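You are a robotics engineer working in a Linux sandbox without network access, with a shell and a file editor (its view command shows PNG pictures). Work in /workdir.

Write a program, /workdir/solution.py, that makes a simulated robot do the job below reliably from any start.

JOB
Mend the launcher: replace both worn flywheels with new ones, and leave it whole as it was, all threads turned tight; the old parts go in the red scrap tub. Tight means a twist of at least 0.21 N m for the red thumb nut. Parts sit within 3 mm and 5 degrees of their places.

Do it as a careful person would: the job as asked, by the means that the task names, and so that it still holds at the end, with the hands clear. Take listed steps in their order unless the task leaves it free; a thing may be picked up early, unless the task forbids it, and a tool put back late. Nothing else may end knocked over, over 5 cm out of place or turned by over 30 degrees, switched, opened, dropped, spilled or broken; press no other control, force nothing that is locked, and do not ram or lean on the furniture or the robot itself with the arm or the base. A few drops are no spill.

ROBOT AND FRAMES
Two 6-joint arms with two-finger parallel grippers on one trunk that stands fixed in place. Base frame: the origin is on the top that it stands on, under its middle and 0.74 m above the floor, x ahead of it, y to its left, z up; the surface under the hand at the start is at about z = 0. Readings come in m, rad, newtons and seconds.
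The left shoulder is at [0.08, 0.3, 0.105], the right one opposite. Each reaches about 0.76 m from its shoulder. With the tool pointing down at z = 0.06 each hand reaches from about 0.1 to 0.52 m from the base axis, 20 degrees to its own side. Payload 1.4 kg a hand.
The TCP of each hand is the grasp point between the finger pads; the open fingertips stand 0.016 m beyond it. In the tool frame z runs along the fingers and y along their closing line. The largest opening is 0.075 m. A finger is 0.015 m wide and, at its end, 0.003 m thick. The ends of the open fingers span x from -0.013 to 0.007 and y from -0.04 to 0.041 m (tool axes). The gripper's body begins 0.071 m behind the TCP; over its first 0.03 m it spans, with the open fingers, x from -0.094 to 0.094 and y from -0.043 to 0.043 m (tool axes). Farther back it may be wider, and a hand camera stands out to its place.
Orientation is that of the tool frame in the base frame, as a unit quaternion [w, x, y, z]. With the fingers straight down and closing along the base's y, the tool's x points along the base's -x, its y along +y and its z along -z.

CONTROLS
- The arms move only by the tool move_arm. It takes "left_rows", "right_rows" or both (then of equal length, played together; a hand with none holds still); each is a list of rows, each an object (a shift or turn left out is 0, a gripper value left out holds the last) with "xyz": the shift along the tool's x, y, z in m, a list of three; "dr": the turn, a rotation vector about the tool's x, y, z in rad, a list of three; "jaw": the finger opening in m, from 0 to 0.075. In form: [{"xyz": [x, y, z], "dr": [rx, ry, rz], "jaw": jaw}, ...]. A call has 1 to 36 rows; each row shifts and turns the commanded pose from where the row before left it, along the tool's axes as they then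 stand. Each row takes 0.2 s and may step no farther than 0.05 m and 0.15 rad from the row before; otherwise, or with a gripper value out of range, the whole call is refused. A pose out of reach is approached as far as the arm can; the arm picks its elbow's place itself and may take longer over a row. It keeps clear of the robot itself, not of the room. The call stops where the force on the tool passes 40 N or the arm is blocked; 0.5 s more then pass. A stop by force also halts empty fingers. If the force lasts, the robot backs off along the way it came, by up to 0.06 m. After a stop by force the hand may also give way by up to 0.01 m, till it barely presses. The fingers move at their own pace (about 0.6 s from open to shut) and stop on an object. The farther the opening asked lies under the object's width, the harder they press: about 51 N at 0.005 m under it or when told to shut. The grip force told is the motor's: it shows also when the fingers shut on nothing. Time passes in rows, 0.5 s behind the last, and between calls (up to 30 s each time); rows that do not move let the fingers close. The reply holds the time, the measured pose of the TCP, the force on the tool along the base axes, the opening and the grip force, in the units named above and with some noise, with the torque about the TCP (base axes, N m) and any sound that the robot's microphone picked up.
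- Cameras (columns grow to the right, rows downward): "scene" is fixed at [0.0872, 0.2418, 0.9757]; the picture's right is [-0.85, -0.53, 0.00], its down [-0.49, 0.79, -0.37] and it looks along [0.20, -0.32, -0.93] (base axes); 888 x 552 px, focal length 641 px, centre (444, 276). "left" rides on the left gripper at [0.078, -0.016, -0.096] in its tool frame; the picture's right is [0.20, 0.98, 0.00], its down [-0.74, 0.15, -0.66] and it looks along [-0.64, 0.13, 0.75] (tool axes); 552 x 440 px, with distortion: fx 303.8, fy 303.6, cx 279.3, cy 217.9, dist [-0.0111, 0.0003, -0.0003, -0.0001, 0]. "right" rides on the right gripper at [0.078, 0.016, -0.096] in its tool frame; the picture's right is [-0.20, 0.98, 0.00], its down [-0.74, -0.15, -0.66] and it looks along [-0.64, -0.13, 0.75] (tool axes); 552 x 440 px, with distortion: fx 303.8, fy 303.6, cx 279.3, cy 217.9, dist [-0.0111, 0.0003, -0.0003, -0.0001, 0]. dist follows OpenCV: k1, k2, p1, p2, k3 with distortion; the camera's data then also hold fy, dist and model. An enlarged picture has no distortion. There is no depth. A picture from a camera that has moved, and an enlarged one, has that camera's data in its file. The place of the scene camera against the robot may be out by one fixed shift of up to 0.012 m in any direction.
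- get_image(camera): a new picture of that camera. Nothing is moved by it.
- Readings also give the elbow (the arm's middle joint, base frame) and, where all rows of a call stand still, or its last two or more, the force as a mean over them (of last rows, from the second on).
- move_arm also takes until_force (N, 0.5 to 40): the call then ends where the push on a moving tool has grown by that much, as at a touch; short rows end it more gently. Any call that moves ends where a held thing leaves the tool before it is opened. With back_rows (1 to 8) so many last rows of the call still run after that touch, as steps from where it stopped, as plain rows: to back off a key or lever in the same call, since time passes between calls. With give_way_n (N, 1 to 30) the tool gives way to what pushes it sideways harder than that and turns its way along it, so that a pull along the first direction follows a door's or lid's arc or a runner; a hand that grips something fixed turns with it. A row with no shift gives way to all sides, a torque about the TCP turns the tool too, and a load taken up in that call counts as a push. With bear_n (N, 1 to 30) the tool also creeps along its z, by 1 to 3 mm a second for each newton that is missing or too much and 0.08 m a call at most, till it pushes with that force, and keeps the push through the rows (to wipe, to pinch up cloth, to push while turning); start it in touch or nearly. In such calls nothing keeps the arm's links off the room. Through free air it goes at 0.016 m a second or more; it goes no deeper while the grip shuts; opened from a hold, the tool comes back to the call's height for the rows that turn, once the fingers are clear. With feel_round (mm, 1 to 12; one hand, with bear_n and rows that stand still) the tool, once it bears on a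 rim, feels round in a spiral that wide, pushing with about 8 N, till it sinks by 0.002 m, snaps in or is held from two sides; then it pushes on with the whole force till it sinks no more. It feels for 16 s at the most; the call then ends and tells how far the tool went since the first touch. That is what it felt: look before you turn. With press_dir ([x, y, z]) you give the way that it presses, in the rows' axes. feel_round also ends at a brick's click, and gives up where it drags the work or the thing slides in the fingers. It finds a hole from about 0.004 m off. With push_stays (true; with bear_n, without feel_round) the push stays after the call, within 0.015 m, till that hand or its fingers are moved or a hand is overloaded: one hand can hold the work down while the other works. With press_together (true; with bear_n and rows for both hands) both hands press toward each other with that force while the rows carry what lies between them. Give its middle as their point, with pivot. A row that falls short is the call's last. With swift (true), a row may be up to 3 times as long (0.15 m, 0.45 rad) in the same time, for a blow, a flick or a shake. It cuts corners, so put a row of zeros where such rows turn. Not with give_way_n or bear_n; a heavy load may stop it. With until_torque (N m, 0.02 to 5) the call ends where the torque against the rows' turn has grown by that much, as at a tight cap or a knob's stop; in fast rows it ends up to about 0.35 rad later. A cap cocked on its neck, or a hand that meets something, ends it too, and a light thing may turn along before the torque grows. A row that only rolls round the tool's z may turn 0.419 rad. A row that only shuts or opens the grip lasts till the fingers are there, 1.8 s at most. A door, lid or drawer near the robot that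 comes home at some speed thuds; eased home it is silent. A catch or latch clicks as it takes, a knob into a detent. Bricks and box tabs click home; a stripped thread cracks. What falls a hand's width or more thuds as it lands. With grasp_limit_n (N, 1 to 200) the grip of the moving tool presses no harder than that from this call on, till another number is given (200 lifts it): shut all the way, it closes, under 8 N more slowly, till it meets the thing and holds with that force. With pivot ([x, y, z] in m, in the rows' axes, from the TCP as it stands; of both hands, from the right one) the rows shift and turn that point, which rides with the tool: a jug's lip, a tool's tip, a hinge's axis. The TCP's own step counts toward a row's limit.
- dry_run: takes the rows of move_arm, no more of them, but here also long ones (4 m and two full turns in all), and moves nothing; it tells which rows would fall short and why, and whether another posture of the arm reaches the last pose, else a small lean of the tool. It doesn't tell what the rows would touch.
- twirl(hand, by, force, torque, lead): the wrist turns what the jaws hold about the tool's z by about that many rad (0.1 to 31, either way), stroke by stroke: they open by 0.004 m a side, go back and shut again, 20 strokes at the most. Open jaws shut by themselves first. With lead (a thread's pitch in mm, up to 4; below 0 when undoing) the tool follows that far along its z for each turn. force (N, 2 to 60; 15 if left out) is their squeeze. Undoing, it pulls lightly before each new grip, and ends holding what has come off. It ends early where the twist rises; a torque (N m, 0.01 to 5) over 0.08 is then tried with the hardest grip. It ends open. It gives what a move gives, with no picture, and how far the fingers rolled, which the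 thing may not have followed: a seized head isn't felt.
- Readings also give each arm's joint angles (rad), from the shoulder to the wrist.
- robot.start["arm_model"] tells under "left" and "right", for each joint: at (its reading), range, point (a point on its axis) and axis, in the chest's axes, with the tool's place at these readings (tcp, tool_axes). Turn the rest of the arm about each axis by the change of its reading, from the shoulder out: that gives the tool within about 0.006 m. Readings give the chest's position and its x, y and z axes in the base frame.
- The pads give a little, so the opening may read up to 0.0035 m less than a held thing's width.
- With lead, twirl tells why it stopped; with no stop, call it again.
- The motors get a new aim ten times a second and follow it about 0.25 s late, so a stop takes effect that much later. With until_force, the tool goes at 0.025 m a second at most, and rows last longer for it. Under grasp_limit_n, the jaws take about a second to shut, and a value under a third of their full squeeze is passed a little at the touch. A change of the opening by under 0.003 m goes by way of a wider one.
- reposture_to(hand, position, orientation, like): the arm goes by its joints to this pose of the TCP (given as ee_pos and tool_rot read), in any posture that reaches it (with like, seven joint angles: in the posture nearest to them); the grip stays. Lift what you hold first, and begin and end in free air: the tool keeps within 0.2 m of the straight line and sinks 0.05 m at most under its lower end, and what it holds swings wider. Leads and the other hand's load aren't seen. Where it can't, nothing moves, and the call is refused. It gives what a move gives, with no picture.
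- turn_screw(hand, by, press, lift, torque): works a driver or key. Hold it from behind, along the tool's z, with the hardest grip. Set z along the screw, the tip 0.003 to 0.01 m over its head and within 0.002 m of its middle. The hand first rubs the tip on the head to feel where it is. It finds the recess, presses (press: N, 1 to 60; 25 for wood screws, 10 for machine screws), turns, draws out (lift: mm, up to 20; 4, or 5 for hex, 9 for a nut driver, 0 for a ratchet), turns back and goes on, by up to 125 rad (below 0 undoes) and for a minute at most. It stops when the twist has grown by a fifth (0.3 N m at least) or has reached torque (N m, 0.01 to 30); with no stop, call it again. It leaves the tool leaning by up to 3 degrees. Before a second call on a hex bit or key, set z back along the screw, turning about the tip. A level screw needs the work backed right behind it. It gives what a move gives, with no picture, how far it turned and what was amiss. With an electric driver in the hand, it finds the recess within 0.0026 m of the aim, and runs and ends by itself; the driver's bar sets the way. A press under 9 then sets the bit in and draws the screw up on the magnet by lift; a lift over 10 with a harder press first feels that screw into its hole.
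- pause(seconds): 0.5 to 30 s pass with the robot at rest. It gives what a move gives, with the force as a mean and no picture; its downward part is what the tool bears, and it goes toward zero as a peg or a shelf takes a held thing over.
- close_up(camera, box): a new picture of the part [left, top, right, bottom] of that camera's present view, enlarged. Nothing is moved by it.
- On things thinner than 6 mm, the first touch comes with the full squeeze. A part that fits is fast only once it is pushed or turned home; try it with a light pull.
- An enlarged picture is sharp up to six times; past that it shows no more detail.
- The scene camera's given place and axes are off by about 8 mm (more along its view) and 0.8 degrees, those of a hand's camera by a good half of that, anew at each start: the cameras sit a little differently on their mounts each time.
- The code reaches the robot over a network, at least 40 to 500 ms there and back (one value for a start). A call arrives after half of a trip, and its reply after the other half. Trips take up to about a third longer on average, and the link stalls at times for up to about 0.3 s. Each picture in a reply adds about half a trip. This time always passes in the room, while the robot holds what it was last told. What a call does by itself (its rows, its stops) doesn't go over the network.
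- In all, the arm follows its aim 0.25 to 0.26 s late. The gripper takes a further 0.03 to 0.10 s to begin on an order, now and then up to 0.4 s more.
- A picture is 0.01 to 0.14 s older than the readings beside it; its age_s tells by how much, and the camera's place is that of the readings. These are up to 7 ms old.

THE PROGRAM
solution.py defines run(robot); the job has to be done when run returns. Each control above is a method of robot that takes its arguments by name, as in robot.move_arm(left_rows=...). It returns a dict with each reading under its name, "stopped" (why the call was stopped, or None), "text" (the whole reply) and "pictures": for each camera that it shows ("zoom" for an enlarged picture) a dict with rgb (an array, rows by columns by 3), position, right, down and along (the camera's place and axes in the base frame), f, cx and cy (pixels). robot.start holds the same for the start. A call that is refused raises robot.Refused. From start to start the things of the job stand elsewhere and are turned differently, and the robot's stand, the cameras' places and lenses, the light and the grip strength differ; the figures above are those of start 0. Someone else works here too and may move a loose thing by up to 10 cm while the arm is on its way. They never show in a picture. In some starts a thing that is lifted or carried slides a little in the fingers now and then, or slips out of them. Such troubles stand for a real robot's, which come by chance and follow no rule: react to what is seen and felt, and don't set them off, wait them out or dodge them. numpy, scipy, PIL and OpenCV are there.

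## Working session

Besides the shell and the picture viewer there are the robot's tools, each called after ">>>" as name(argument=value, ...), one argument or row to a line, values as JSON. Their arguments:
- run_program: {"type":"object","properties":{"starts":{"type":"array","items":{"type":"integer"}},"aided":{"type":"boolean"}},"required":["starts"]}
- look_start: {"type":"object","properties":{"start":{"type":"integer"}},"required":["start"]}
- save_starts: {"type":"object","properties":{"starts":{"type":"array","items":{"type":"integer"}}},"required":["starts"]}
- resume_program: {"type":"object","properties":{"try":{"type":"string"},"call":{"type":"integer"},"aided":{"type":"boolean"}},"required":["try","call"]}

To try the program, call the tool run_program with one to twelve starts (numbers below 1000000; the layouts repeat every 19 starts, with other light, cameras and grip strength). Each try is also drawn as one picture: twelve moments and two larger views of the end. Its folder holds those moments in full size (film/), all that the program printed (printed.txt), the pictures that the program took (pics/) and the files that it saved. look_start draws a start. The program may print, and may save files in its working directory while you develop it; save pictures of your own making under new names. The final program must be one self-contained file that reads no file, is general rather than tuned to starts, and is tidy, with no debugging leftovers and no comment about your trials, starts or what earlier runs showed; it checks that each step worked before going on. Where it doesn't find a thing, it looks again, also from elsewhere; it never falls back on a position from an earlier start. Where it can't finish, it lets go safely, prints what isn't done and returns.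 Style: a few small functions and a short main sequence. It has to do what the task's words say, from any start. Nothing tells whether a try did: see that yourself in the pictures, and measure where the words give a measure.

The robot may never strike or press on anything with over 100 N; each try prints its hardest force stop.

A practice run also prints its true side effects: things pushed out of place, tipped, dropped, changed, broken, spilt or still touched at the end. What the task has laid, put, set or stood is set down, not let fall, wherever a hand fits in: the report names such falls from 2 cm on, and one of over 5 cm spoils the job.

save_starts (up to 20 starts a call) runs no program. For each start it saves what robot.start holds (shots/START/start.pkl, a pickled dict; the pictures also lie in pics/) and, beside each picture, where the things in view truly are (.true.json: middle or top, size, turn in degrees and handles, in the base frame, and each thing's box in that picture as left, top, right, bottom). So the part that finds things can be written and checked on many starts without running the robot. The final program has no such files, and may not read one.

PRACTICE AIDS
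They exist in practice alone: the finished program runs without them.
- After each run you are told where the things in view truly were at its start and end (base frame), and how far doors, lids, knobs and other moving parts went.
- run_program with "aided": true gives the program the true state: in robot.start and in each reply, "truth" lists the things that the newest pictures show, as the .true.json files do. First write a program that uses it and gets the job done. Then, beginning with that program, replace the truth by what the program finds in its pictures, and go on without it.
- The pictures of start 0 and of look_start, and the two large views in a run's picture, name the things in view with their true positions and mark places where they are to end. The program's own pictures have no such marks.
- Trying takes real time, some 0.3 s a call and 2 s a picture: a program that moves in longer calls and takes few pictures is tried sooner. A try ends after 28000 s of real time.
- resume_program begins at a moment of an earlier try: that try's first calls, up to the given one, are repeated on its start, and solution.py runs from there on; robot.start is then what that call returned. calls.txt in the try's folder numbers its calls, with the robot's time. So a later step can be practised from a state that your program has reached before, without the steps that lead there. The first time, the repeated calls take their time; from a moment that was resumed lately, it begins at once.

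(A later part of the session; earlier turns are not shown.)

```bash
cd /workdir && cat src/f_plan.py src/g_moves.py
```

```text
# ---------------------------------------------------------------- choosing hands, holds and places

ROLLS = np.arange(-2.2, 2.21, 0.1)
TILTS = np.arange(-0.3, 0.71, 0.1)


def holds(kind):
    """The tool poses, in a thing's frame, in which it may be gripped."""
    return [pointing_down(kind.grip.height * UP, yaw, tilt) @ pose(-kind.grip.depth * UP)
            for tilt in TILTS for yaw in ((0, np.pi) if kind is GUARD else (0,))]


def tilt_of(hold):
    return np.arccos(min(1, -hold[2, 2]))


def tools(hand, kind, hold, places, rolls=ROLLS):
    """For each place the tool poses that hold a thing there; a round one may be held from any side."""
    if kind is GUARD:
        return upright(places)[..., None, :, :] @ hold
    return pose(places[..., None, :3, 3]) @ turned(np.add.outer(hand.polar(places)[1], rolls)) @ hold


def is_seat(place):
    return place[2, 3] > 0.05


def awkwardness(heights, hand, kind, hold, places):
    """The cost of each of those tool poses; infinite if out of reach or in the way of something."""
    poses = tools(hand, kind, hold, places)
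    lift = kind.grip.entry + 0.01 if is_seat(places[0]) else 0.03
    slack = np.minimum(hand.slack(poses), hand.slack(raised(poses, lift)))
    cost, reached = np.full(slack.shape, np.inf), slack > 0
    tight = tightness(heights, poses[reached], hand_points(kind.grip.width + 0.012))
    cost[reached] = np.where(tight < 1, 3 * tight ** 2, np.inf) + np.maximum(0, 1 - slack[reached] / 0.2) ** 2
    return cost


def widest_arc(cost):
    """The first and last index of the longest run of rolls that are easy enough to turn a nut through."""
    edges = np.flatnonzero(np.diff(np.r_[0, cost < 1, 0])).reshape(-1, 2)
    return max(edges - [0, 1], key=np.ptp, default=(0, 0))


def costs(heights, hand, kind, hold, places):
    """As awkwardness, but a nut on its stud is met in the middle of the arc that the hand can turn through."""
    cost = awkwardness(heights, hand, kind, hold, places)
    if kind is NUT and is_seat(places[0]):
        first, last = widest_arc(cost[0])
        cost[:] = np.inf
        if last - first >= 6:
            cost[0, (first + last) // 2] = 30 / (last - first)
    return cost + 2 * tilt_of(hold)


def table_spots(bench, thing):
    x, y = np.mgrid[0.12:0.43:0.025, -0.55:0.56:0.025].reshape(2, -1)
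    yaws = np.radians(range(0, 360, 15) if thing.kind is GUARD else [0])
    spots = (pose(np.c_[x, y, 0 * x])[:, None] @ turned(yaws)).reshape(-1, 4, 4)
    return spots[tightness(bench.heights(thing), spots, underside(thing.kind)) == 0]


def tub_spots(bench, thing):
    spots = bench.tub.place @ pose(np.array([[x, 0, 0.004] for x in (-0.04, -0.033, 0.033, 0.04)]))
    return spots[tightness(bench.heights(thing), spots, underside(thing.kind)) < 0.9]


def seat_spots(bench, thing):
    return (bench.launcher.place @ thing.seat)[None]


def plan(bench, thing, spots):
    """The hand and hold that take a thing to one of the spots (None: anywhere on the table).

    If there is none, it gives the hand and hold for a first leg, and the spots from which the rest can be done.
    """
    heights, grips = bench.heights(thing), [(hand, hold) for hand in bench.hands for hold in holds(thing.kind)]

    def rate(places, wanted=np.zeros(len(grips))):
        return np.array([costs(heights, hand, thing.kind, hold, places).min(1) + extra if extra < np.inf
                         else np.full(len(places), np.inf) for (hand, hold), extra in zip(grips, wanted)])

    take = rate(thing.place[None])[:, 0]
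    if spots is not None and not len(spots):
        raise Trouble(f"there is no room for the {thing.name}")
    give = 0 * np.isinf(take) if spots is None else rate(spots).min(1)
    if min(take + give) < np.inf:
        return *grips[np.argmin(take + give)], None
    stops = table_spots(bench, thing)
    onward = rate(stops, give).min(0)
    both = rate(stops, take) + onward
    if both.min() == np.inf:
        raise Trouble(f"no hand can take the {thing.name} there")
    best = both.min(1).argmin()
    return *grips[best], stops[both[best] < both.min() + 0.3]


# ---------------------------------------------------------------- moving about and looking

SAFE_HEIGHT = 0.19
OPEN = 0.075
# Radius, azimuth and roll about an arm's base, counted outward.
SURVEY = [(0.2, 0.6, 1.2), (0.2, 0.6, 0.5), (0.2, 0.6, -0.2), (0.2, 0.1, 0), (0.2, -0.6, 0.9),
          (0.25, -0.8, 0), (0.3, -0.8, -0.9), (0.2, -0.6, -1.2), (0.2, 0, -1.2)]
# Shifts of the hand, backward, sideways and up, for another look at the same thing.
VIEWPOINTS = [(0, 0, 0), (-0.03, 0, 0.03), (0, 0.07, 0.02), (0, -0.07, 0.02), (0.05, 0, 0.05)]


def crossing(hand, goal, height):
    """The level part of a way to the goal: nearly straight, but clear of the arm's base."""
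    ends = np.array([hand.tool, goal])
    ends = hand.leaned(raised(ends, np.maximum(0, height - ends[:, 2, 3])))
    (q0, q1), ((r0, r1), (a0, a1)) = hand.joints(ends), hand.polar(ends)
    share = np.linspace(0, 1, 2 + int(max(abs(q1 - q0)) / 0.11))
    way = hand.at(q0 + share[:, None] * (q1 - q0))
    radius, azimuth = hand.polar(way)
    straight = (r0 + share * (r1 - r0)) * np.cos((a1 - a0) / 2) / np.cos((a1 - a0) * (share - 0.5))
    way[:, :2, 3] += (np.maximum(straight, min(r0, r1, 0.22)) - radius)[:, None] * np.c_[np.cos(azimuth), np.sin(azimuth)]
    way[:, 2, 3] = np.interp(share, (0, 1), ends[:, 2, 3])
    return hand.leaned(way)


def column(hand, T, height):
    """The way straight up from T to a height."""
    rises = np.linspace(0, height - T[2, 3], 1 + int(abs(height - T[2, 3]) / 0.03 + 0.9))
    return hand.leaned(raised(T, rises))


def travel(bench, hand, goal):
    """Goes up, across on the lowest clear level, and down to the goal, leaning where it must."""
    points, heights = hand_points(hand.opening), bench.heights()
    if hand.load:
        points = np.vstack([points, apply(inv(hand.hold), underside(hand.load.kind))])
    levels = (SAFE_HEIGHT,) if bench.launcher.place is None else (0.07, 0.11, 0.15, 0.17, 0.19, 0.21, 0.23)
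    ways = [crossing(hand, goal, height) for height in levels]
    way = min(ways, key=lambda way: tightness(heights, raised(way, -0.025), points).max() + way[:, 2, 3].mean())
    hand.play(*column(hand, hand.tool, way[0, 2, 3])[1:], *way[1:], *column(hand, goal, way[-1, 2, 3])[-2::-1],
              afresh=True)


def come_down(bench, hand, T, within):
    if apart(hand.tool, T) > 0.015:
        travel(bench, hand, raised(T, 0.025))
    hand.settle(T, within)


def park(bench, hand):
    aside = hand.station(0.2, 0.9 * hand.outward, SAFE_HEIGHT)
    if apart(hand.tool, aside) > 0.04:
        travel(bench, hand, aside)


def survey(bench, farther):
    """Takes pictures of the whole table with each hand in turn."""
    views = []
    for hand in bench.hands:
        park(bench, hand)
    for hand in bench.hands:
        shots = []
        hand.play(OPEN)
        for radius, azimuth, roll in SURVEY:
            travel(bench, hand, hand.station(radius + farther, (azimuth + 4 * farther) * hand.outward,
                                             SAFE_HEIGHT, roll * hand.outward))
            shots.append(hand.shoot())
        if hand.wood is None:
            hand.get_to_know(shots)
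        views += [hand.view(shot) for shot in shots]
        park(bench, hand)
    return views


def search(bench, thing, views=()):
    """Finds a thing in the pictures at hand, else in new ones; gives the pictures that showed it."""
    for farther in (0.0, 0.05, -0.04):
        views = views or survey(bench, farther)
        if bench.find(views, thing):
            return views
        views = ()
    raise GiveUp(f"the {thing.name} is not to be found")


def calibrate(bench, hand):
    """Looks at the launcher with the wrist at several rolls, which shows the errors of the hand's readings."""
    radius, azimuth = min(hand.polar(nut.place) for nut in bench.nuts)
    for back, height, roll in ((0.04, 0.19, -0.9), (0.0, 0.17, 0.0), (0.02, 0.175, 0.9)):
        travel(bench, hand, hand.station(min(radius, 0.42) - back, azimuth, height, roll * hand.outward))
        bench.locate(hand.view(), bench.launcher)
    park(bench, hand)


def look(bench, hand, target, near):
    """Locates the target from the pose near, else from round about, and checks the load; gives the view."""
    found = None
    for shift in VIEWPOINTS:
        travel(bench, hand, pose(rotate(turned(heading(near)), shift)) @ near)
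        view = hand.view()
        if hand.load:
            hand.check_load(view)
        doubt = bench.locate(view, target) if target else 0.0
        bench.note_table(view)
        if doubt is not None:
            found = view
            if doubt < (0.0012 if target is bench.launcher else 0.004):
                break
    if found is None:
        target.lost = True
        raise Trouble(f"the {target.name} is not where it was")
    return found
```

```bash
cd /workdir && cat src/h_handling.py src/i_job.py dev/debug.py dev/build.sh
```

```text
# ---------------------------------------------------------------- taking and putting

TIGHT = 0.28  # N m read beyond the wrist's friction; leaves room for the reading's error


def nut_arc(bench, hand, nut, hold):
    """The lowest and highest roll through which the hand can turn a nut on its stud."""
    cost = awkwardness(bench.heights(nut), hand, NUT, hold, seat_spots(bench, nut))[0]
    low, high = ROLLS[list(widest_arc(cost))]
    if high - low < 0.4:
        raise Trouble("there is no room to turn the thumb nut")
    return low, high


def stroke(hand, nut, hold, rolls, turns, jaw, squeeze):
    """Sets the jaws, then rolls about the stud, at the height of a nut that is so many turns off its seat."""
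    steps = int(abs(rolls[1] - rolls[0]) * (1 + 4 * tilt_of(hold)) / 0.42) + 2
    way = tools(hand, NUT, hold, nut.place, np.linspace(*rolls, steps))
    way = raised(way, np.clip(PITCH * np.linspace(*turns, steps), 0, THREAD))
    hand.play(jaw, *way[1:], swing=0.44, swift=True, grasp_limit_n=squeeze)
    if jaw == 0 and not hand.holds(nut):
        raise Trouble("the thumb nut is not between the fingers")


def unscrew(bench, hand, nut, hold, roll, turns):
    """Turns a nut off its thread, stroke by stroke, and ends holding it."""
    low, high = nut_arc(bench, hand, nut, hold)
    while turns < 10:
        before, turns = turns, turns + (high - roll) / (2 * np.pi)
        stroke(hand, nut, hold, (roll, high), (before, turns), 0, 30)
        if PITCH * turns > THREAD + 0.0003:
            top = raised(tools(hand, NUT, hold, nut.place, [high])[0], THREAD)
            height = hand.tool[2, 3]
            hand.play(raised(top, 0.007))
            if hand.tool[2, 3] - height > 0.0035:
                return raised(top, -THREAD)
            hand.play(top)
        stroke(hand, nut, hold, (high, low), (turns, turns), 0.042, 30)
        roll = low
    raise Trouble("the thumb nut does not come off")


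def screw(bench, hand, nut, hold, roll):
    """Runs a nut down its stud and turns it tight; the light grip slips before the thread can strip."""
    low, high = nut_arc(bench, hand, nut, hold)
    grip, turns, squeeze, friction, twist_now = hand.hold, THREAD / PITCH, 20, [], 0
    hand.load, nut.on = None, bench.launcher
    bench.set_place(nut, bench.launcher.place @ nut.seat)
    hand.play(raised(tools(hand, NUT, grip, nut.place, [roll])[0], THREAD - 0.002))
    while turns > -4 and squeeze < 40:
        before, turns = turns, turns - (roll - low) / (2 * np.pi)
        stroke(hand, nut, grip, (roll, low), (before - 1, turns - 1), 0, squeeze)
        if turns > 0.5:
            friction.append(hand.twist)
        else:
            twist_before, twist_now = twist_now, hand.steady_twist() - np.median(friction)
            if twist_now > TIGHT:
                return
            squeeze += 3 * (min(twist_before, twist_now) > 0.12)
        grip, roll = hold, min(high, low + max(1.2, 2 * np.pi * turns))
        stroke(hand, nut, grip, (low, roll), (turns - 1, turns - 1), 0.042, squeeze)
    raise Trouble("the thumb nut does not get tight")


def pick(bench, hand, thing, hold):
    """Takes a thing from the table or off the launcher."""
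    kind, seated = thing.kind, thing.on is bench.launcher
    choice = costs(bench.heights(thing), hand, kind, hold, thing.place[None]).argmin()
    planned = tools(hand, kind, hold, thing.place)[choice]
    hand.play(OPEN)
    view = look(bench, hand, bench.launcher if seated else thing, raised(planned, 0.05))
    grip = tools(hand, kind, hold, thing.place)[choice]
    if apart(planned, grip) > 0.012 or abs(twist(inv(planned) @ grip)[5]) > 0.1:
        raise Trouble(f"the {thing.name} has moved")
    rise = max(0, bench.off_seat(view, thing) or 0) if seated else 0
    rise *= rise > 0.002
    hand.play(kind.grip.width + 0.018)
    come_down(bench, hand, raised(grip, rise + 0.022), 0.003)
    hand.settle(raised(grip, rise), 0.0008)
    if seated:
        bench.launcher_pushed()
    if seated and kind is NUT:
        grip = unscrew(bench, hand, thing, hold, ROLLS[choice], rise / PITCH)
    else:
        hand.play(0, grasp_limit_n=200)
        if not hand.holds(thing):
            raise Trouble(f"the fingers missed the {thing.name}")
    hand.load, hand.hold, thing.place, thing.on = thing, hold @ raised(pose(), 0), None, None
    clear = raised(grip, kind.grip.entry + 0.01 if seated else 0.03)
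    hand.play(clear)
    if not hand.holds(thing) or hand.miss(clear)[2] > 0.008:
        raise Trouble(f"the {thing.name} did not come along")


def aim(bench, hand, spots, landmark, height):
    """Takes the load over the best spot and looks from there; gives the choice of roll and the tool's final pose."""
    thing = hand.load
    cost = costs(bench.heights(), hand, thing.kind, hand.hold, spots) + 2 * apart(spots, hand.tool)[:, None]
    if not len(spots) or cost.min() == np.inf:
        raise Trouble(f"the {thing.name} cannot be put down as it is held")
    best, choice = np.unravel_index(cost.argmin(), cost.shape)
    spot, before = spots[best], landmark and landmark.place
    planned = tools(hand, thing.kind, hand.hold, spot)[choice]
    look(bench, hand, landmark, raised(planned, height))
    if landmark:
        spot = landmark.place @ inv(before) @ spot
    elif tightness(bench.heights(), spot, underside(thing.kind)) > 0.6:
        raise Trouble(f"something lies where the {thing.name} was to go")
    goal = tools(hand, thing.kind, hand.hold, spot)[choice]
    if apart(planned, goal) > 0.02 or hand.slack(goal) < -0.04:
        raise Trouble(f"the place for the {thing.name} has shifted")
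    return choice, goal


def let_go(bench, hand, goal, on=None):
    """Opens the fingers where the load stands, and lifts them clear."""
    thing, hand.load = hand.load, None
    thing.on = on
    bench.set_place(thing, on.place @ thing.seat if on is bench.launcher else upright(goal @ inv(hand.hold)))
    hand.play(goal, thing.kind.grip.width + 0.009)
    hand.play(*column(hand, goal, goal[2, 3] + 0.04)[1:], OPEN)


def set_down(bench, hand, spots, landmark=None):
    """Sets the load down on the table or in the tub, and sees that it lies there."""
    thing = hand.load
    _, goal = aim(bench, hand, spots, landmark, 0.06)
    come_down(bench, hand, raised(goal, 0.04 if landmark else 0.015), 0.0015)
    hand.play(raised(goal, 0.008))
    hand.play(raised(goal, -0.003), afresh=True)
    if hand.miss(goal)[2] < -0.005:
        raise Trouble(f"something is under the {thing.name}")
    let_go(bench, hand, goal)
    look(bench, hand, thing, raised(goal, 0.06))


def slide_on(bench, hand):
    """Gets the load started on its shaft or studs; gives the choice of roll and the tool's pose at the seat."""
    thing, entry = hand.load, hand.load.kind.grip.entry
    for attempt in range(4):
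        choice, goal = aim(bench, hand, seat_spots(bench, thing), bench.launcher, entry + 0.02)
        come_down(bench, hand, raised(goal, entry + 0.003), 0.0004)
        bench.launcher_pushed()
        hand.play(raised(goal, entry - 0.007))
        if hand.miss(goal)[2] < 0.003 - entry and attempt > 0 and thing.kind is not GUARD:
            hand.feel_for_hole()
            goal = pose(-hand.miss(goal)[:3] * [1, 1, 0]) @ goal
        if hand.miss(goal)[2] > 0.003 - entry:
            return choice, goal
        hand.play(raised(goal, entry + 0.01))
    raise Trouble(f"the {thing.name} does not go on")


def mount(bench, hand, hold):
    """Puts the load home on the launcher, and sees that it sits there."""
    thing = hand.load
    choice, goal = slide_on(bench, hand)
    if thing.kind is NUT:
        screw(bench, hand, thing, hold, ROLLS[choice])
        hand.play(0.05)
        hand.play(*column(hand, hand.tool, hand.tool[2, 3] + 0.04)[1:], OPEN, afresh=True)
    else:
        hand.play(raised(goal, 0.008))
        for push in (0.003,) if thing.kind is GUARD else (0.007, 0.013, 0.02):
            hand.play(raised(goal, -push))
            if "snap" in hand.text:
                break
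        let_go(bench, hand, goal, bench.launcher)
    off = bench.off_seat(look(bench, hand, bench.launcher, raised(goal, 0.05)), thing)
    if off is None or off > 0.0025:
        raise Trouble(f"the {thing.name} does not sit right")


# ---------------------------------------------------------------- the job

def in_tub(bench, thing):
    return (abs(apply(inv(bench.tub.place), thing.place[:3, 3])[:2]) < (0.06, 0.03)).all()


def make_safe(bench, hand):
    """After a trouble: sets down what the hand still holds, and gets the fingers clear."""
    thing = hand.load
    if thing and hand.holds(thing):
        for _ in range(3):
            try:
                return set_down(bench, hand, table_spots(bench, thing))
            except Trouble:
                if not (hand.load and hand.holds(thing)):
                    break
        else:
            raise GiveUp(f"the {thing.name} cannot be set down")
    if hand.load:
        hand.load, below = None, upright(hand.tool @ inv(hand.hold))
        bench.set_place(thing, raised(below, -below[2, 3]))
    hand.play(min(OPEN, hand.opening + 0.012))
    hand.play(*column(hand, hand.tool, min(SAFE_HEIGHT, hand.tool[2, 3] + 0.05)), afresh=True)


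def move(bench, thing, goal):
    """Takes a thing to the table (None), the tub or the launcher, starting over after each trouble."""
    for _ in range(8):
        for wanted in (bench.launcher, bench.tub, thing):
            if wanted.lost:
                search(bench, wanted)
        hand = None
        try:
            spots = goal and (tub_spots if goal is bench.tub else seat_spots)(bench, thing)
            hand, hold, stops = plan(bench, thing, spots)
            park(bench, bench.hands[hand is bench.hands[0]])
            pick(bench, hand, thing, hold)
            if goal is None or stops is not None:
                set_down(bench, hand, table_spots(bench, thing) if stops is None else stops)
            elif goal is bench.tub:
                set_down(bench, hand, spots, bench.tub)
            else:
                return mount(bench, hand, hold)
        except Trouble as trouble:
            print(f"Trying again: {trouble}.")
            if hand:
                make_safe(bench, hand)
            else:
                thing.lost = thing.on is None
            continue
        if goal is None:
            return
        if goal is bench.tub and in_tub(bench, thing):
            thing.on, thing.seat = bench.tub, inv(bench.tub.place) @ thing.place
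            return
    raise GiveUp(f"the {thing.name} could not be put in its place")


def get_bearings(bench):
    """Finds the launcher, calibrates both hands on it, then finds the rest and the free table."""
    views = search(bench, bench.launcher)
    for view in views:
        bench.locate(view, bench.launcher)
        bench.note_table(view)
    for hand in bench.hands:
        calibrate(bench, hand)
    for thing in (bench.tub, *bench.new):
        search(bench, thing, views)
    bench.bare[:] = False
    for view in views:
        bench.note_table(view)
    bench.new.sort(key=lambda wheel: wheel.place[1, 3])
    for wheel, old in zip(bench.new, sorted(bench.worn, key=lambda wheel: wheel.place[1, 3])):
        wheel.seat = old.seat


def run(robot):
    bench = Bench(robot)
    get_bearings(bench)
    for thing in (*bench.nuts, bench.guard):
        move(bench, thing, None)
    for wheel in bench.worn:
        move(bench, wheel, bench.tub)
    for thing in (*bench.new, bench.guard, *bench.nuts):
        move(bench, thing, bench.launcher)
    for hand in bench.hands:
        park(bench, hand)


# ======== dev logging
import pickle as _pk, time as _time, functools as _ft
np.set_printoptions(precision=2, suppress=True, linewidth=220)
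_S = dict(t=0, n=0, truth=None, calls=0, bench=None, t0=_time.time())
def note(*a):
    with open('notes.txt', 'a') as f: print(f"[{_S['calls']} {_S['t']:.0f}]", *a, file=f)
class _Robot:
    def __init__(s, r): s._r = r; s.start = r.start; s.Refused = r.Refused
    def __getattr__(s, k):
        f = getattr(s._r, k)
        def g(*a, **kw):
            r = f(*a, **kw); _S['calls'] += 1; _S['t'] = r.get('t', _S['t']); _S['truth'] = r.get('truth', _S['truth']); _S['last'] = r
            extra = [l for l in r['text'].split('\n') if not l.startswith(('left_', 'right_', 'chest', 't:', 'left joints', 'right joints'))]
            if k != 'get_image' and (extra or r['stopped']): note('      reply', r['stopped'], ' | '.join(extra)[:260])
            return r
        return g
def _truth(*names):
    return ' '.join(f"<{t['name'][:5]} {np.array(t.get('centre', t.get('top'))) * 1000} {t['yaw']} {t.get('tilt')}>" for t in _S['truth'] or [] if any(n in t['name'] for n in names))
def _draw(view, T, parts, tag):
    im = view.image.astype(np.uint8); hidden = view.hidden.copy()
    for p in parts:
        e, u, n = view.outline(apply(T, p.points), hidden); view.cover(hidden, apply(T, p.points)); ok = np.zeros(len(u), bool)
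        if p.inside and len(u):
            w, ok = view.borders(p, u, n, 3); ok &= np.linalg.norm(w - u, axis=1) < 1.2
        for a, o in zip(u, ok): cv2.circle(im, tuple(np.rint(a * 16).astype(int).tolist()), 10, ((0, 255, 255) if o else (255, 255, 0)) if p.inside else (0, 0, 255), -1, cv2.LINE_AA, 4)
    cv2.imwrite(f"fit_{getattr(view, 'call', 0):04d}_{tag}.jpg", im[:340, :, ::-1])
def _wrap(owner, name, after=None, before=None):
    f = getattr(owner, name) if owner else globals()[name]
    @_ft.wraps(f)
    def g(*a, **k):
        pre = before(*a, **k) if before else None
        r = f(*a, **k)
        if after: after(r, pre, *a, **k)
        return r
    setattr(owner, name, g) if owner else globals().__setitem__(name, g)
def _mm(T): return T[:3, 3] * 1000
def _fit(r, pre, view, *a, **k): _S['fits'] = _S.get('fits', []) + [f'{r.good}/{r.shown}']
_wrap(View, 'fit', _fit)
def _fits():
    f = _S.get('fits', []); _S['fits'] = []; return ','.join(f)
def _view(r, pre, hand, shot=None):
    r.call = _S['calls'] if shot is None else shot[0].get('call', 0)
_wrap(Hand, 'view', _view)
def _shoot(r, pre, hand):
    r[0]['call'] = _S['calls']
    with open('shots.pkl', 'ab') as f: _pk.dump(dict(call=_S['calls'], side=hand.side, shot=r, errors=hand.errors.copy(), mount=hand.mount, wood=hand.wood, hold=hand.hold, load=hand.load and hand.load.name, truth=_S['truth']), f)
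_wrap(Hand, 'shoot', _shoot)
def _loc(r, pre, bench, view, thing):
    fits = _fits()
    if r is None and view.call != _S['calls']: return
    P = inv(view.hand.camera(view)) @ thing.place; e = adjoint(view.hand.mount @ pre) @ twist(inv(pre) @ P)
    d = _mm(thing.place) - _mm(view.hand.camera(view) @ pre)
    note(f"    locate {thing.name} {view.hand.side[0]}{view.call} {fits} sd={r and round(r * 1000, 1)} at {_mm(thing.place)} yaw {np.degrees(heading(thing.place)):.1f} d={d}" + (f" e={e[:3] * 1000} {np.degrees(e[3:])}" if thing.kind is LAUNCHER else ''))
    _draw(view, P, bench.parts(thing), thing.name.split()[0] + ('' if r else '_no'))
_wrap(Bench, 'locate', _loc, lambda bench, view, thing: (_fits(), bench.expected(view, thing)[0])[1])
def _cl(r, pre, hand, view):
    old, hidden = pre; d = twist(inv(old) @ hand.hold); c = _mm(inv(hand.hold)) - _mm(inv(old))
    note(f"    load {hand.load.name} {_fits()} shift {c} turn {np.degrees(-d[3:])}")
    keep, view.hidden = view.hidden, hidden; _draw(view, inv(hand.hold @ hand.mount), hand.load.kind.parts, 'held'); view.hidden = keep
_wrap(Hand, 'check_load', _cl, lambda hand, view: (_fits(), (hand.hold, view.hidden.copy()))[1])
_wrap(Bench, 'off_seat', lambda r, pre, b, v, t: note(f"    off_seat {t.name} {_fits()} {r and round(r * 1000, 1)}"))
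def _play(r, pre, hand, *steps, **k):
    P = [s for s in steps if not np.isscalar(s)]; m = hand.miss(P[-1]) if P else np.zeros(6); L = _S['last']
    note(f"      {hand.side[0]} {len(steps)} at {_mm(hand.tool).round(1)} miss {(m[:3] * 1000).round(1)} {np.degrees(m[3:]).round(1)} f {np.array(L[hand.side + '_contact_force'])} m {hand.twist} w {hand.opening * 1000:.1f} g {L[hand.side + '_grip_force']}")
_wrap(Hand, 'play', _play)
_wrap(Hand, 'steady_twist', lambda r, pre, h: note('    twist', round(r, 3)))
_wrap(Hand, 'feel_for_hole', lambda r, pre, h: note('    FEEL', _mm(h.tool)))
_wrap(None, 'plan', lambda r, pre, b, t, s: note(f"  plan {t.name} at {_mm(t.place)} {r[0].side} tilt {tilt_of(r[1]):.1f} relay {r[2] is not None}"))
for _n in ('pick', 'set_down', 'mount', 'slide_on', 'unscrew', 'screw', 'calibrate', 'survey', 'make_safe', 'let_go'):
    _wrap(None, _n, (lambda n: lambda r, pre, *a, **k: note(f"  {n} done", _truth('nut', 'guard', 'flywheel', 'launcher b')))(_n), (lambda n: lambda *a, **k: note(f"  {n}"))(_n))
def _dump(bench, thing, goal):
    note(f"MOVE {thing.name} -> {goal and goal.name}  real {_time.time() - _S['t0']:.0f}")
    st = dict(state=bench.state, doubt=bench.doubt, bare=bench.bare, hands=[(h.mount, h.wood) for h in bench.hands], calls=_S['calls'],
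              things=[(t.place, t.seat, t.lost, t.on and bench.things.index(t.on)) for t in bench.things], new=[bench.things.index(t) for t in bench.new])
    _pk.dump(st, open(f"state_{_S['n']:02d}.pkl", 'wb')); _S['n'] += 1
_wrap(None, 'move', None, _dump)
def print(*a, _p=print, **k):
    if 'file' not in k: note('!!', *a)
    _p(*a, **k)
_run = run
def run(robot):
    import traceback
    try: _run(_Robot(robot))
    except Exception:
        note(traceback.format_exc()); print(traceback.format_exc()[-500:])
    note('END real', round(_time.time() - _S['t0']))
#!/bin/bash
cd /workdir
if [ "$1" = final ]; then cat src/*.py > solution.py; else cat src/*.py dev/debug.py $1 > solution.py; fi
python3 -m pyflakes solution.py 2>/dev/null; python3 -c "import ast;ast.parse(open('solution.py').read())"; wc -l solution.py
```

```bash
cd /workdir && grep -v '^\[[0-9 ]*\]       [lr] ' runs/019_start1/notes.txt | cut -c1-230 | sed -n 20,200p
```

```text
[51 95]     locate launcher r51 206/228,206/228,207/228 sd=0.7 at [407.98 104.95   0.52] yaw 81.2 d=[2.77 0.69 0.16] e=[ 0.16 -2.91  0.79] [-0.16 -0.22  0.21]
[53 99]     locate launcher r53 201/246,202/246,206/246 sd=0.4 at [407.77 104.82   0.01] yaw 81.1 d=[ 1.28  1.41 -0.42] e=[-1.39 -0.51  1.23] [-0.32  0.04  0.39]
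[55 102]     locate launcher r55 180/230,177/229,181/230 sd=0.6 at [407.42 104.77  -0.81] yaw 81.4 d=[ 0.02  1.18 -1.25] e=[-0.57  1.4   1.12] [ 0.13  0.24 -0.04]
[56 108]   calibrate done <launc [406. 108.  62.] -98.0 0> <wheel [406. 108. 104.] -98.0 0> <new f [276. 355.  10.] 54.0 0> <new f [379. 312.  10.] 33.0 0> <red t [422. 217. 115.] -98.0 0> <red t [390.  -1. 115.] -98.0 0> <worn  [
[56 108]     locate scrap tub r39 110/145,110/145 sd=1.1 at [ 333.18 -150.46   -1.02] yaw 0.1 d=[-2.82 -6.46 -1.02]
[56 108]     locate new flywheel l9 73/74,73/74 sd=1.6 at [377.7  308.18  -0.44] yaw 5.1 d=[ 1.7   0.18 -0.44]
[56 108]     locate new flywheel l9 83/88,83/88 sd=0.9 at [276.8  350.93  -0.43] yaw 4.0 d=[ 0.8  -1.07 -0.43]
[56 108] MOVE thumb nut -> None  real 123
[56 108]   plan thumb nut at [391.22  -3.88 107.35] right tilt 0.4 relay False
[56 108]   pick
[59 118]     locate launcher r59 203/252,203/252,203/251 sd=0.5 at [407.72 105.93  -0.  ] yaw 81.4 d=[-0.32  2.42 -0.07] e=[-0.75  1.19  0.95] [-0.24 -0.11  0.08]
[59 118]     off_seat thumb nut 39/45,40/45,40/45 -0.1
[66 127]   unscrew
[112 290]   unscrew done <launc [406. 108.  62.] -99.0 0> <wheel [406. 108. 104.] -99.0 0> <new f [276. 355.  10.] 54.0 0> <new f [379. 312.  10.] 33.0 0> <red t [422. 217. 115.] -98.0 0> <red t [389.   0. 128.] 55.0 1> <worn  [41
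[113 291]   pick done <launc [406. 108.  62.] -99.0 0> <wheel [406. 108. 104.] -99.0 0> <new f [276. 355.  10.] 54.0 0> <new f [379. 312.  10.] 33.0 0> <red t [422. 217. 115.] -98.0 0> <red t [389.   0. 141.] 55.0 0> <worn  [413. 
[113 291]   set_down
[115 298]     load thumb nut 29/29 shift [-3.08  0.02 -2.41] turn [-0.02 -1.47  0.  ]
[119 302]   let_go
[121 304]   let_go done <launc [406. 108.  62.] -99.0 0> <wheel [406. 108. 104.] -99.0 0> <new f [276. 355.  10.] 54.0 0> <new f [379. 312.  10.] 33.0 0> <red t [422. 217. 115.] -98.0 0> <red t [292.  25.   7.] -60.0 0> <worn  [41
[123 306]     locate thumb nut r123 44/45,43/45 sd=1.4 at [294.06  23.47   0.4 ] yaw -20.6 d=[-0.94 -1.53  0.4 ]
[123 306]   set_down done <launc [406. 108.  62.] -99.0 0> <wheel [406. 108. 104.] -99.0 0> <new f [276. 355.  10.] 54.0 0> <new f [379. 312.  10.] 33.0 0> <red t [422. 217. 115.] -98.0 0> <red t [292.  25.   7.] -60.0 0> <worn  [
[123 306] MOVE thumb nut -> None  real 369
[123 306]   plan thumb nut at [424.18 214.31 108.38] left tilt 0.3 relay False
[124 310]   pick
[127 314]     locate launcher l127 167/219,167/219,166/219 sd=1.0 at [407.67 103.01  -0.61] yaw 81.3 d=[-0.03 -1.29 -0.8 ] e=[-0.7  -1.07  1.07] [0.08 0.09 0.14]
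[127 314]     off_seat thumb nut 31/42,31/42,31/42 -0.1
[130 318]   unscrew
[171 458]       reply stopped in row 8 (left hand): the held thing left the tool; the commanded pose is now the measured one stopped in row 8 (left hand): the held thing left the tool; the commanded pose is now the measured one
[171 458] !! Trying again: the left hand was stopped (stopped in row 8 (left hand): the held thing left the tool; the commanded pose is now the measured one).
[171 458]   make_safe
[173 460]   make_safe done <launc [404. 109.  62.] -97.0 0> <wheel [404. 110. 104.] -97.0 0> <new f [276. 355.  10.] 54.0 0> <new f [379. 312.  10.] 33.0 0> <red t [418. 218. 123.] -29.0 0> <red t [292.  25.   7.] -60.0 0> <worn  
[173 460]   plan thumb nut at [424.52 211.73 107.37] left tilt 0.3 relay False
[173 460]   pick
[176 462]     locate launcher l176 143/227,143/227,142/227 sd=1.0 at [405.6  104.64   0.19] yaw 82.4 d=[-2.3   1.32  0.21] e=[ 4.36  1.06 -1.23] [-0.15  0.02 -1.1 ]
[176 462]     off_seat thumb nut 39/45,39/45,38/45 7.3
[182 471]   unscrew
[185 481] !! Trying again: the thumb nut is not between the fingers.
[185 481]   make_safe
[187 483]   make_safe done <launc [402. 109.  62.] -96.0 0> <wheel [402. 110. 104.] -96.0 0> <new f [276. 355.  10.] 54.0 0> <new f [379. 312.  10.] 33.0 0> <red t [414. 219. 123.] -27.0 0> <red t [292.  25.   7.] -60.0 0> <worn  
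[187 483]   plan thumb nut at [420.3  213.95 107.88] left tilt 0.3 relay False
[187 483]   pick
[190 487]     locate launcher l190 133/230,133/230,130/229 sd=1.0 at [404.74 105.73   0.15] yaw 83.6 d=[-1.24  0.82  0.15] e=[ 3.76  0.5  -0.86] [-0.17 -0.   -1.32]
[190 487]     off_seat thumb nut 35/44,35/44,35/44 7.8
[193 492]   unscrew
[199 504]   unscrew done <launc [402. 109.  62.] -96.0 0> <wheel [402. 110. 104.] -96.0 0> <new f [276. 355.  10.] 54.0 0> <new f [379. 312.  10.] 33.0 0> <red t [415. 219. 128.] 89.0 1> <red t [292.  25.   7.] -60.0 0> <worn  [40
[200 505]   pick done <launc [402. 109.  62.] -96.0 0> <wheel [402. 110. 104.] -96.0 0> <new f [276. 355.  10.] 54.0 0> <new f [379. 312.  10.] 33.0 0> <red t [415. 220. 140.] 89.0 1> <red t [292.  25.   7.] -60.0 0> <worn  [408. 
[200 505]   set_down
[202 512]     load thumb nut 26/30 shift [ 0.17 -0.16  1.63] turn [ 0.11  0.53 -0.  ]
[205 515]   let_go
[207 518]   let_go done <launc [402. 109.  62.] -96.0 0> <wheel [402. 110. 104.] -96.0 0> <new f [276. 355.  10.] 54.0 0> <new f [379. 312.  10.] 33.0 0> <red t [289. 229.   7.] -64.0 0> <red t [292.  25.   7.] -60.0 0> <worn  [40
[209 519]     locate thumb nut l209 30/42,30/42 sd=1.4 at [292.46 226.59  -0.3 ] yaw -109.2 d=[-2.54  1.59 -0.3 ]
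[209 519]   set_down done <launc [402. 109.  62.] -96.0 0> <wheel [402. 110. 104.] -96.0 0> <new f [276. 355.  10.] 54.0 0> <new f [379. 312.  10.] 33.0 0> <red t [289. 229.   7.] -64.0 0> <red t [292.  25.   7.] -60.0 0> <worn  [
[209 519] MOVE guard -> None  real 640
[209 519]   plan guard at [404.85 106.06 100.15] left tilt 0.3 relay False
[209 519]   pick
[212 528]     locate launcher l212 234/262,234/262,234/262 sd=0.8 at [404.58 104.99   0.02] yaw 83.5 d=[ 0.09 -1.2   0.08] e=[0.55 1.27 0.09] [0.48 0.2  0.09]
[212 528]     off_seat guard 146/177,146/177,146/177 -0.1
[217 534]   pick done <launc [402. 109.  62.] -96.0 0> <wheel [400. 111. 135.] -96.0 0> <new f [276. 355.  10.] 54.0 0> <new f [379. 312.  10.] 33.0 0> <red t [289. 229.   7.] -64.0 0> <red t [292.  25.   7.] -60.0 0> <worn  [408.
[217 534]   set_down
[220 544]     load guard 115/123 shift [ 0.25 -0.31 -0.14] turn [0.14 0.67 0.15]
[223 548]   let_go
[225 550]   let_go done <launc [402. 109.  62.] -96.0 0> <wheel [217. 132.   4.] 90.0 0> <new f [276. 355.  10.] 54.0 0> <new f [379. 312.  10.] 33.0 0> <red t [289. 229.   7.] -64.0 0> <red t [292.  25.   7.] -60.0 0> <worn  [408
[227 551]     locate guard l227 175/175,175/175 sd=1.1 at [219.88 127.87   1.42] yaw -90.1 d=[-0.12  2.87  1.42]
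[227 551]   set_down done <launc [402. 109.  62.] -96.0 0> <wheel [217. 132.   4.] 90.0 0> <new f [276. 355.  10.] 54.0 0> <new f [379. 312.  10.] 33.0 0> <red t [289. 229.   7.] -64.0 0> <red t [292.  25.   7.] -60.0 0> <worn  [4
[227 551] MOVE worn flywheel -> scrap tub  real 673
[227 551]   plan worn flywheel at [398.44  54.53  59.17] left tilt 0.3 relay False
[227 551]   pick
[230 556]     locate launcher l230 60/60,60/60,59/59 sd=1.2 at [404.65 103.32   1.79] yaw 83.3 d=[ 0.84 -2.12  2.33] e=[-2.38  0.37 -1.83] [-0.08 -0.18  0.16]
[230 556]     off_seat worn flywheel 58/115,58/115,5/122 -2.0
[235 562]       reply None heard: pop
[235 562]   pick done <launc [402. 109.  62.] -97.0 0> <wheel [217. 132.   4.] 90.0 0> <new f [276. 355.  10.] 54.0 0> <new f [379. 312.  10.] 33.0 0> <red t [289. 229.   7.] -64.0 0> <red t [292.  25.   7.] -60.0 0> <worn  [408. 
[235 562]   set_down
[237 566]     load worn flywheel 78/107 shift [-1.01  0.22  1.46] turn [-0.37 -2.1   0.04]
[237 566]     locate scrap tub l237 58/142,56/142 sd=None at [ 333.18 -150.46   -1.02] yaw 0.1 d=[ 0. -0. -0.]
[239 567]     load worn flywheel 78/105 shift [-0.33  0.03  1.27] turn [ 0.08  1.04 -0.01]
[239 567]     locate scrap tub l239 75/131,59/133 sd=1.2 at [ 337.25 -153.94    3.43] yaw 1.6 d=[ 4.07 -3.48  4.44]
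[245 575] !! Trying again: the left hand does not get to its place.
[245 575]   make_safe
[245 575]   set_down
[247 578]     load worn flywheel 70/105 shift [0.01 0.05 0.04] turn [-0.09  0.01  0.01]
[252 584]   set_down
[254 585]     load worn flywheel 73/106 shift [0.   0.11 0.03] turn [-0.17  0.08  0.03]
[257 588]   set_down
[259 590]     load worn flywheel 81/105 shift [ 0.01  0.01 -0.05] turn [-0.07 -0.02  0.02]
[262 593] Traceback (most recent call last):
  File "solution.py", line 1192, in move
    set_down(bench, hand, spots, bench.tub)
    ~~~~~~~~^^^^^^^^^^^^^^^^^^^^^^^^^^^^^^^
  File "solution.py", line 1272, in g
    r = f(*a, **k)
  File "solution.py", line 1106, in set_down
    come_down(bench, hand, raised(goal, 0.04 if landmark else 0.015), 0.0015)
    ~~~~~~~~~^^^^^^^^^^^^^^^^^^^^^^^^^^^^^^^^^^^^^^^^^^^^^^^^^^^^^^^^^^^^^^^^
  File "solution.py", line 912, in come_down
    hand.settle(T, within)
    ~~~~~~~~~~~^^^^^^^^^^^
  File "solution.py", line 521, in settle
    raise Trouble(f"the {self.side} hand does not get to its place")
<run_path>.Trouble: the left hand does not get to its place

During handling of the above exception, another exception occurred:

Traceback (most recent call last):
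  File "solution.py", line 1323, in run
    try: _run(_Robot(robot))
         ~~~~^^^^^^^^^^^^^^^
  File "solution.py", line 1234, in run
    move(bench, wheel, bench.tub)
    ~~~~^^^^^^^^^^^^^^^^^^^^^^^^^
  File "solution.py", line 1272, in g
    r = f(*a, **k)
  File "solution.py", line 1198, in move
    make_safe(bench, hand)
    ~~~~~~~~~^^^^^^^^^^^^^
  File "solution.py", line 1272, in g
    r = f(*a, **k)
  File "solution.py", line 1169, in make_safe
    raise GiveUp(f"the {thing.name} cannot be set down")
<run_path>.GiveUp: the worn flywheel cannot be set down

[262 593] !!     ~~~~^^^^^^^^^^^^^^^
  File "solution.py", line 1234, in run
    move(bench, wheel, bench.tub)
    ~~~~^^^^^^^^^^^^^^^^^^^^^^^^^
  File "solution.py", line 1272, in g
    r = f(*a, **k)
  File "solution.py", line 1198, in move
    make_safe(bench, hand)
    ~~~~~~~~~^^^^^^^^^^^^^
  File "solution.py", line 1272, in g
    r = f(*a, **k)
  File "solution.py", line 1169, in make_safe
    raise GiveUp(f"the {thing.name} cannot be set down")
<run_path>.GiveUp: the worn flywheel cannot be set down

[262 593] END real 728
```

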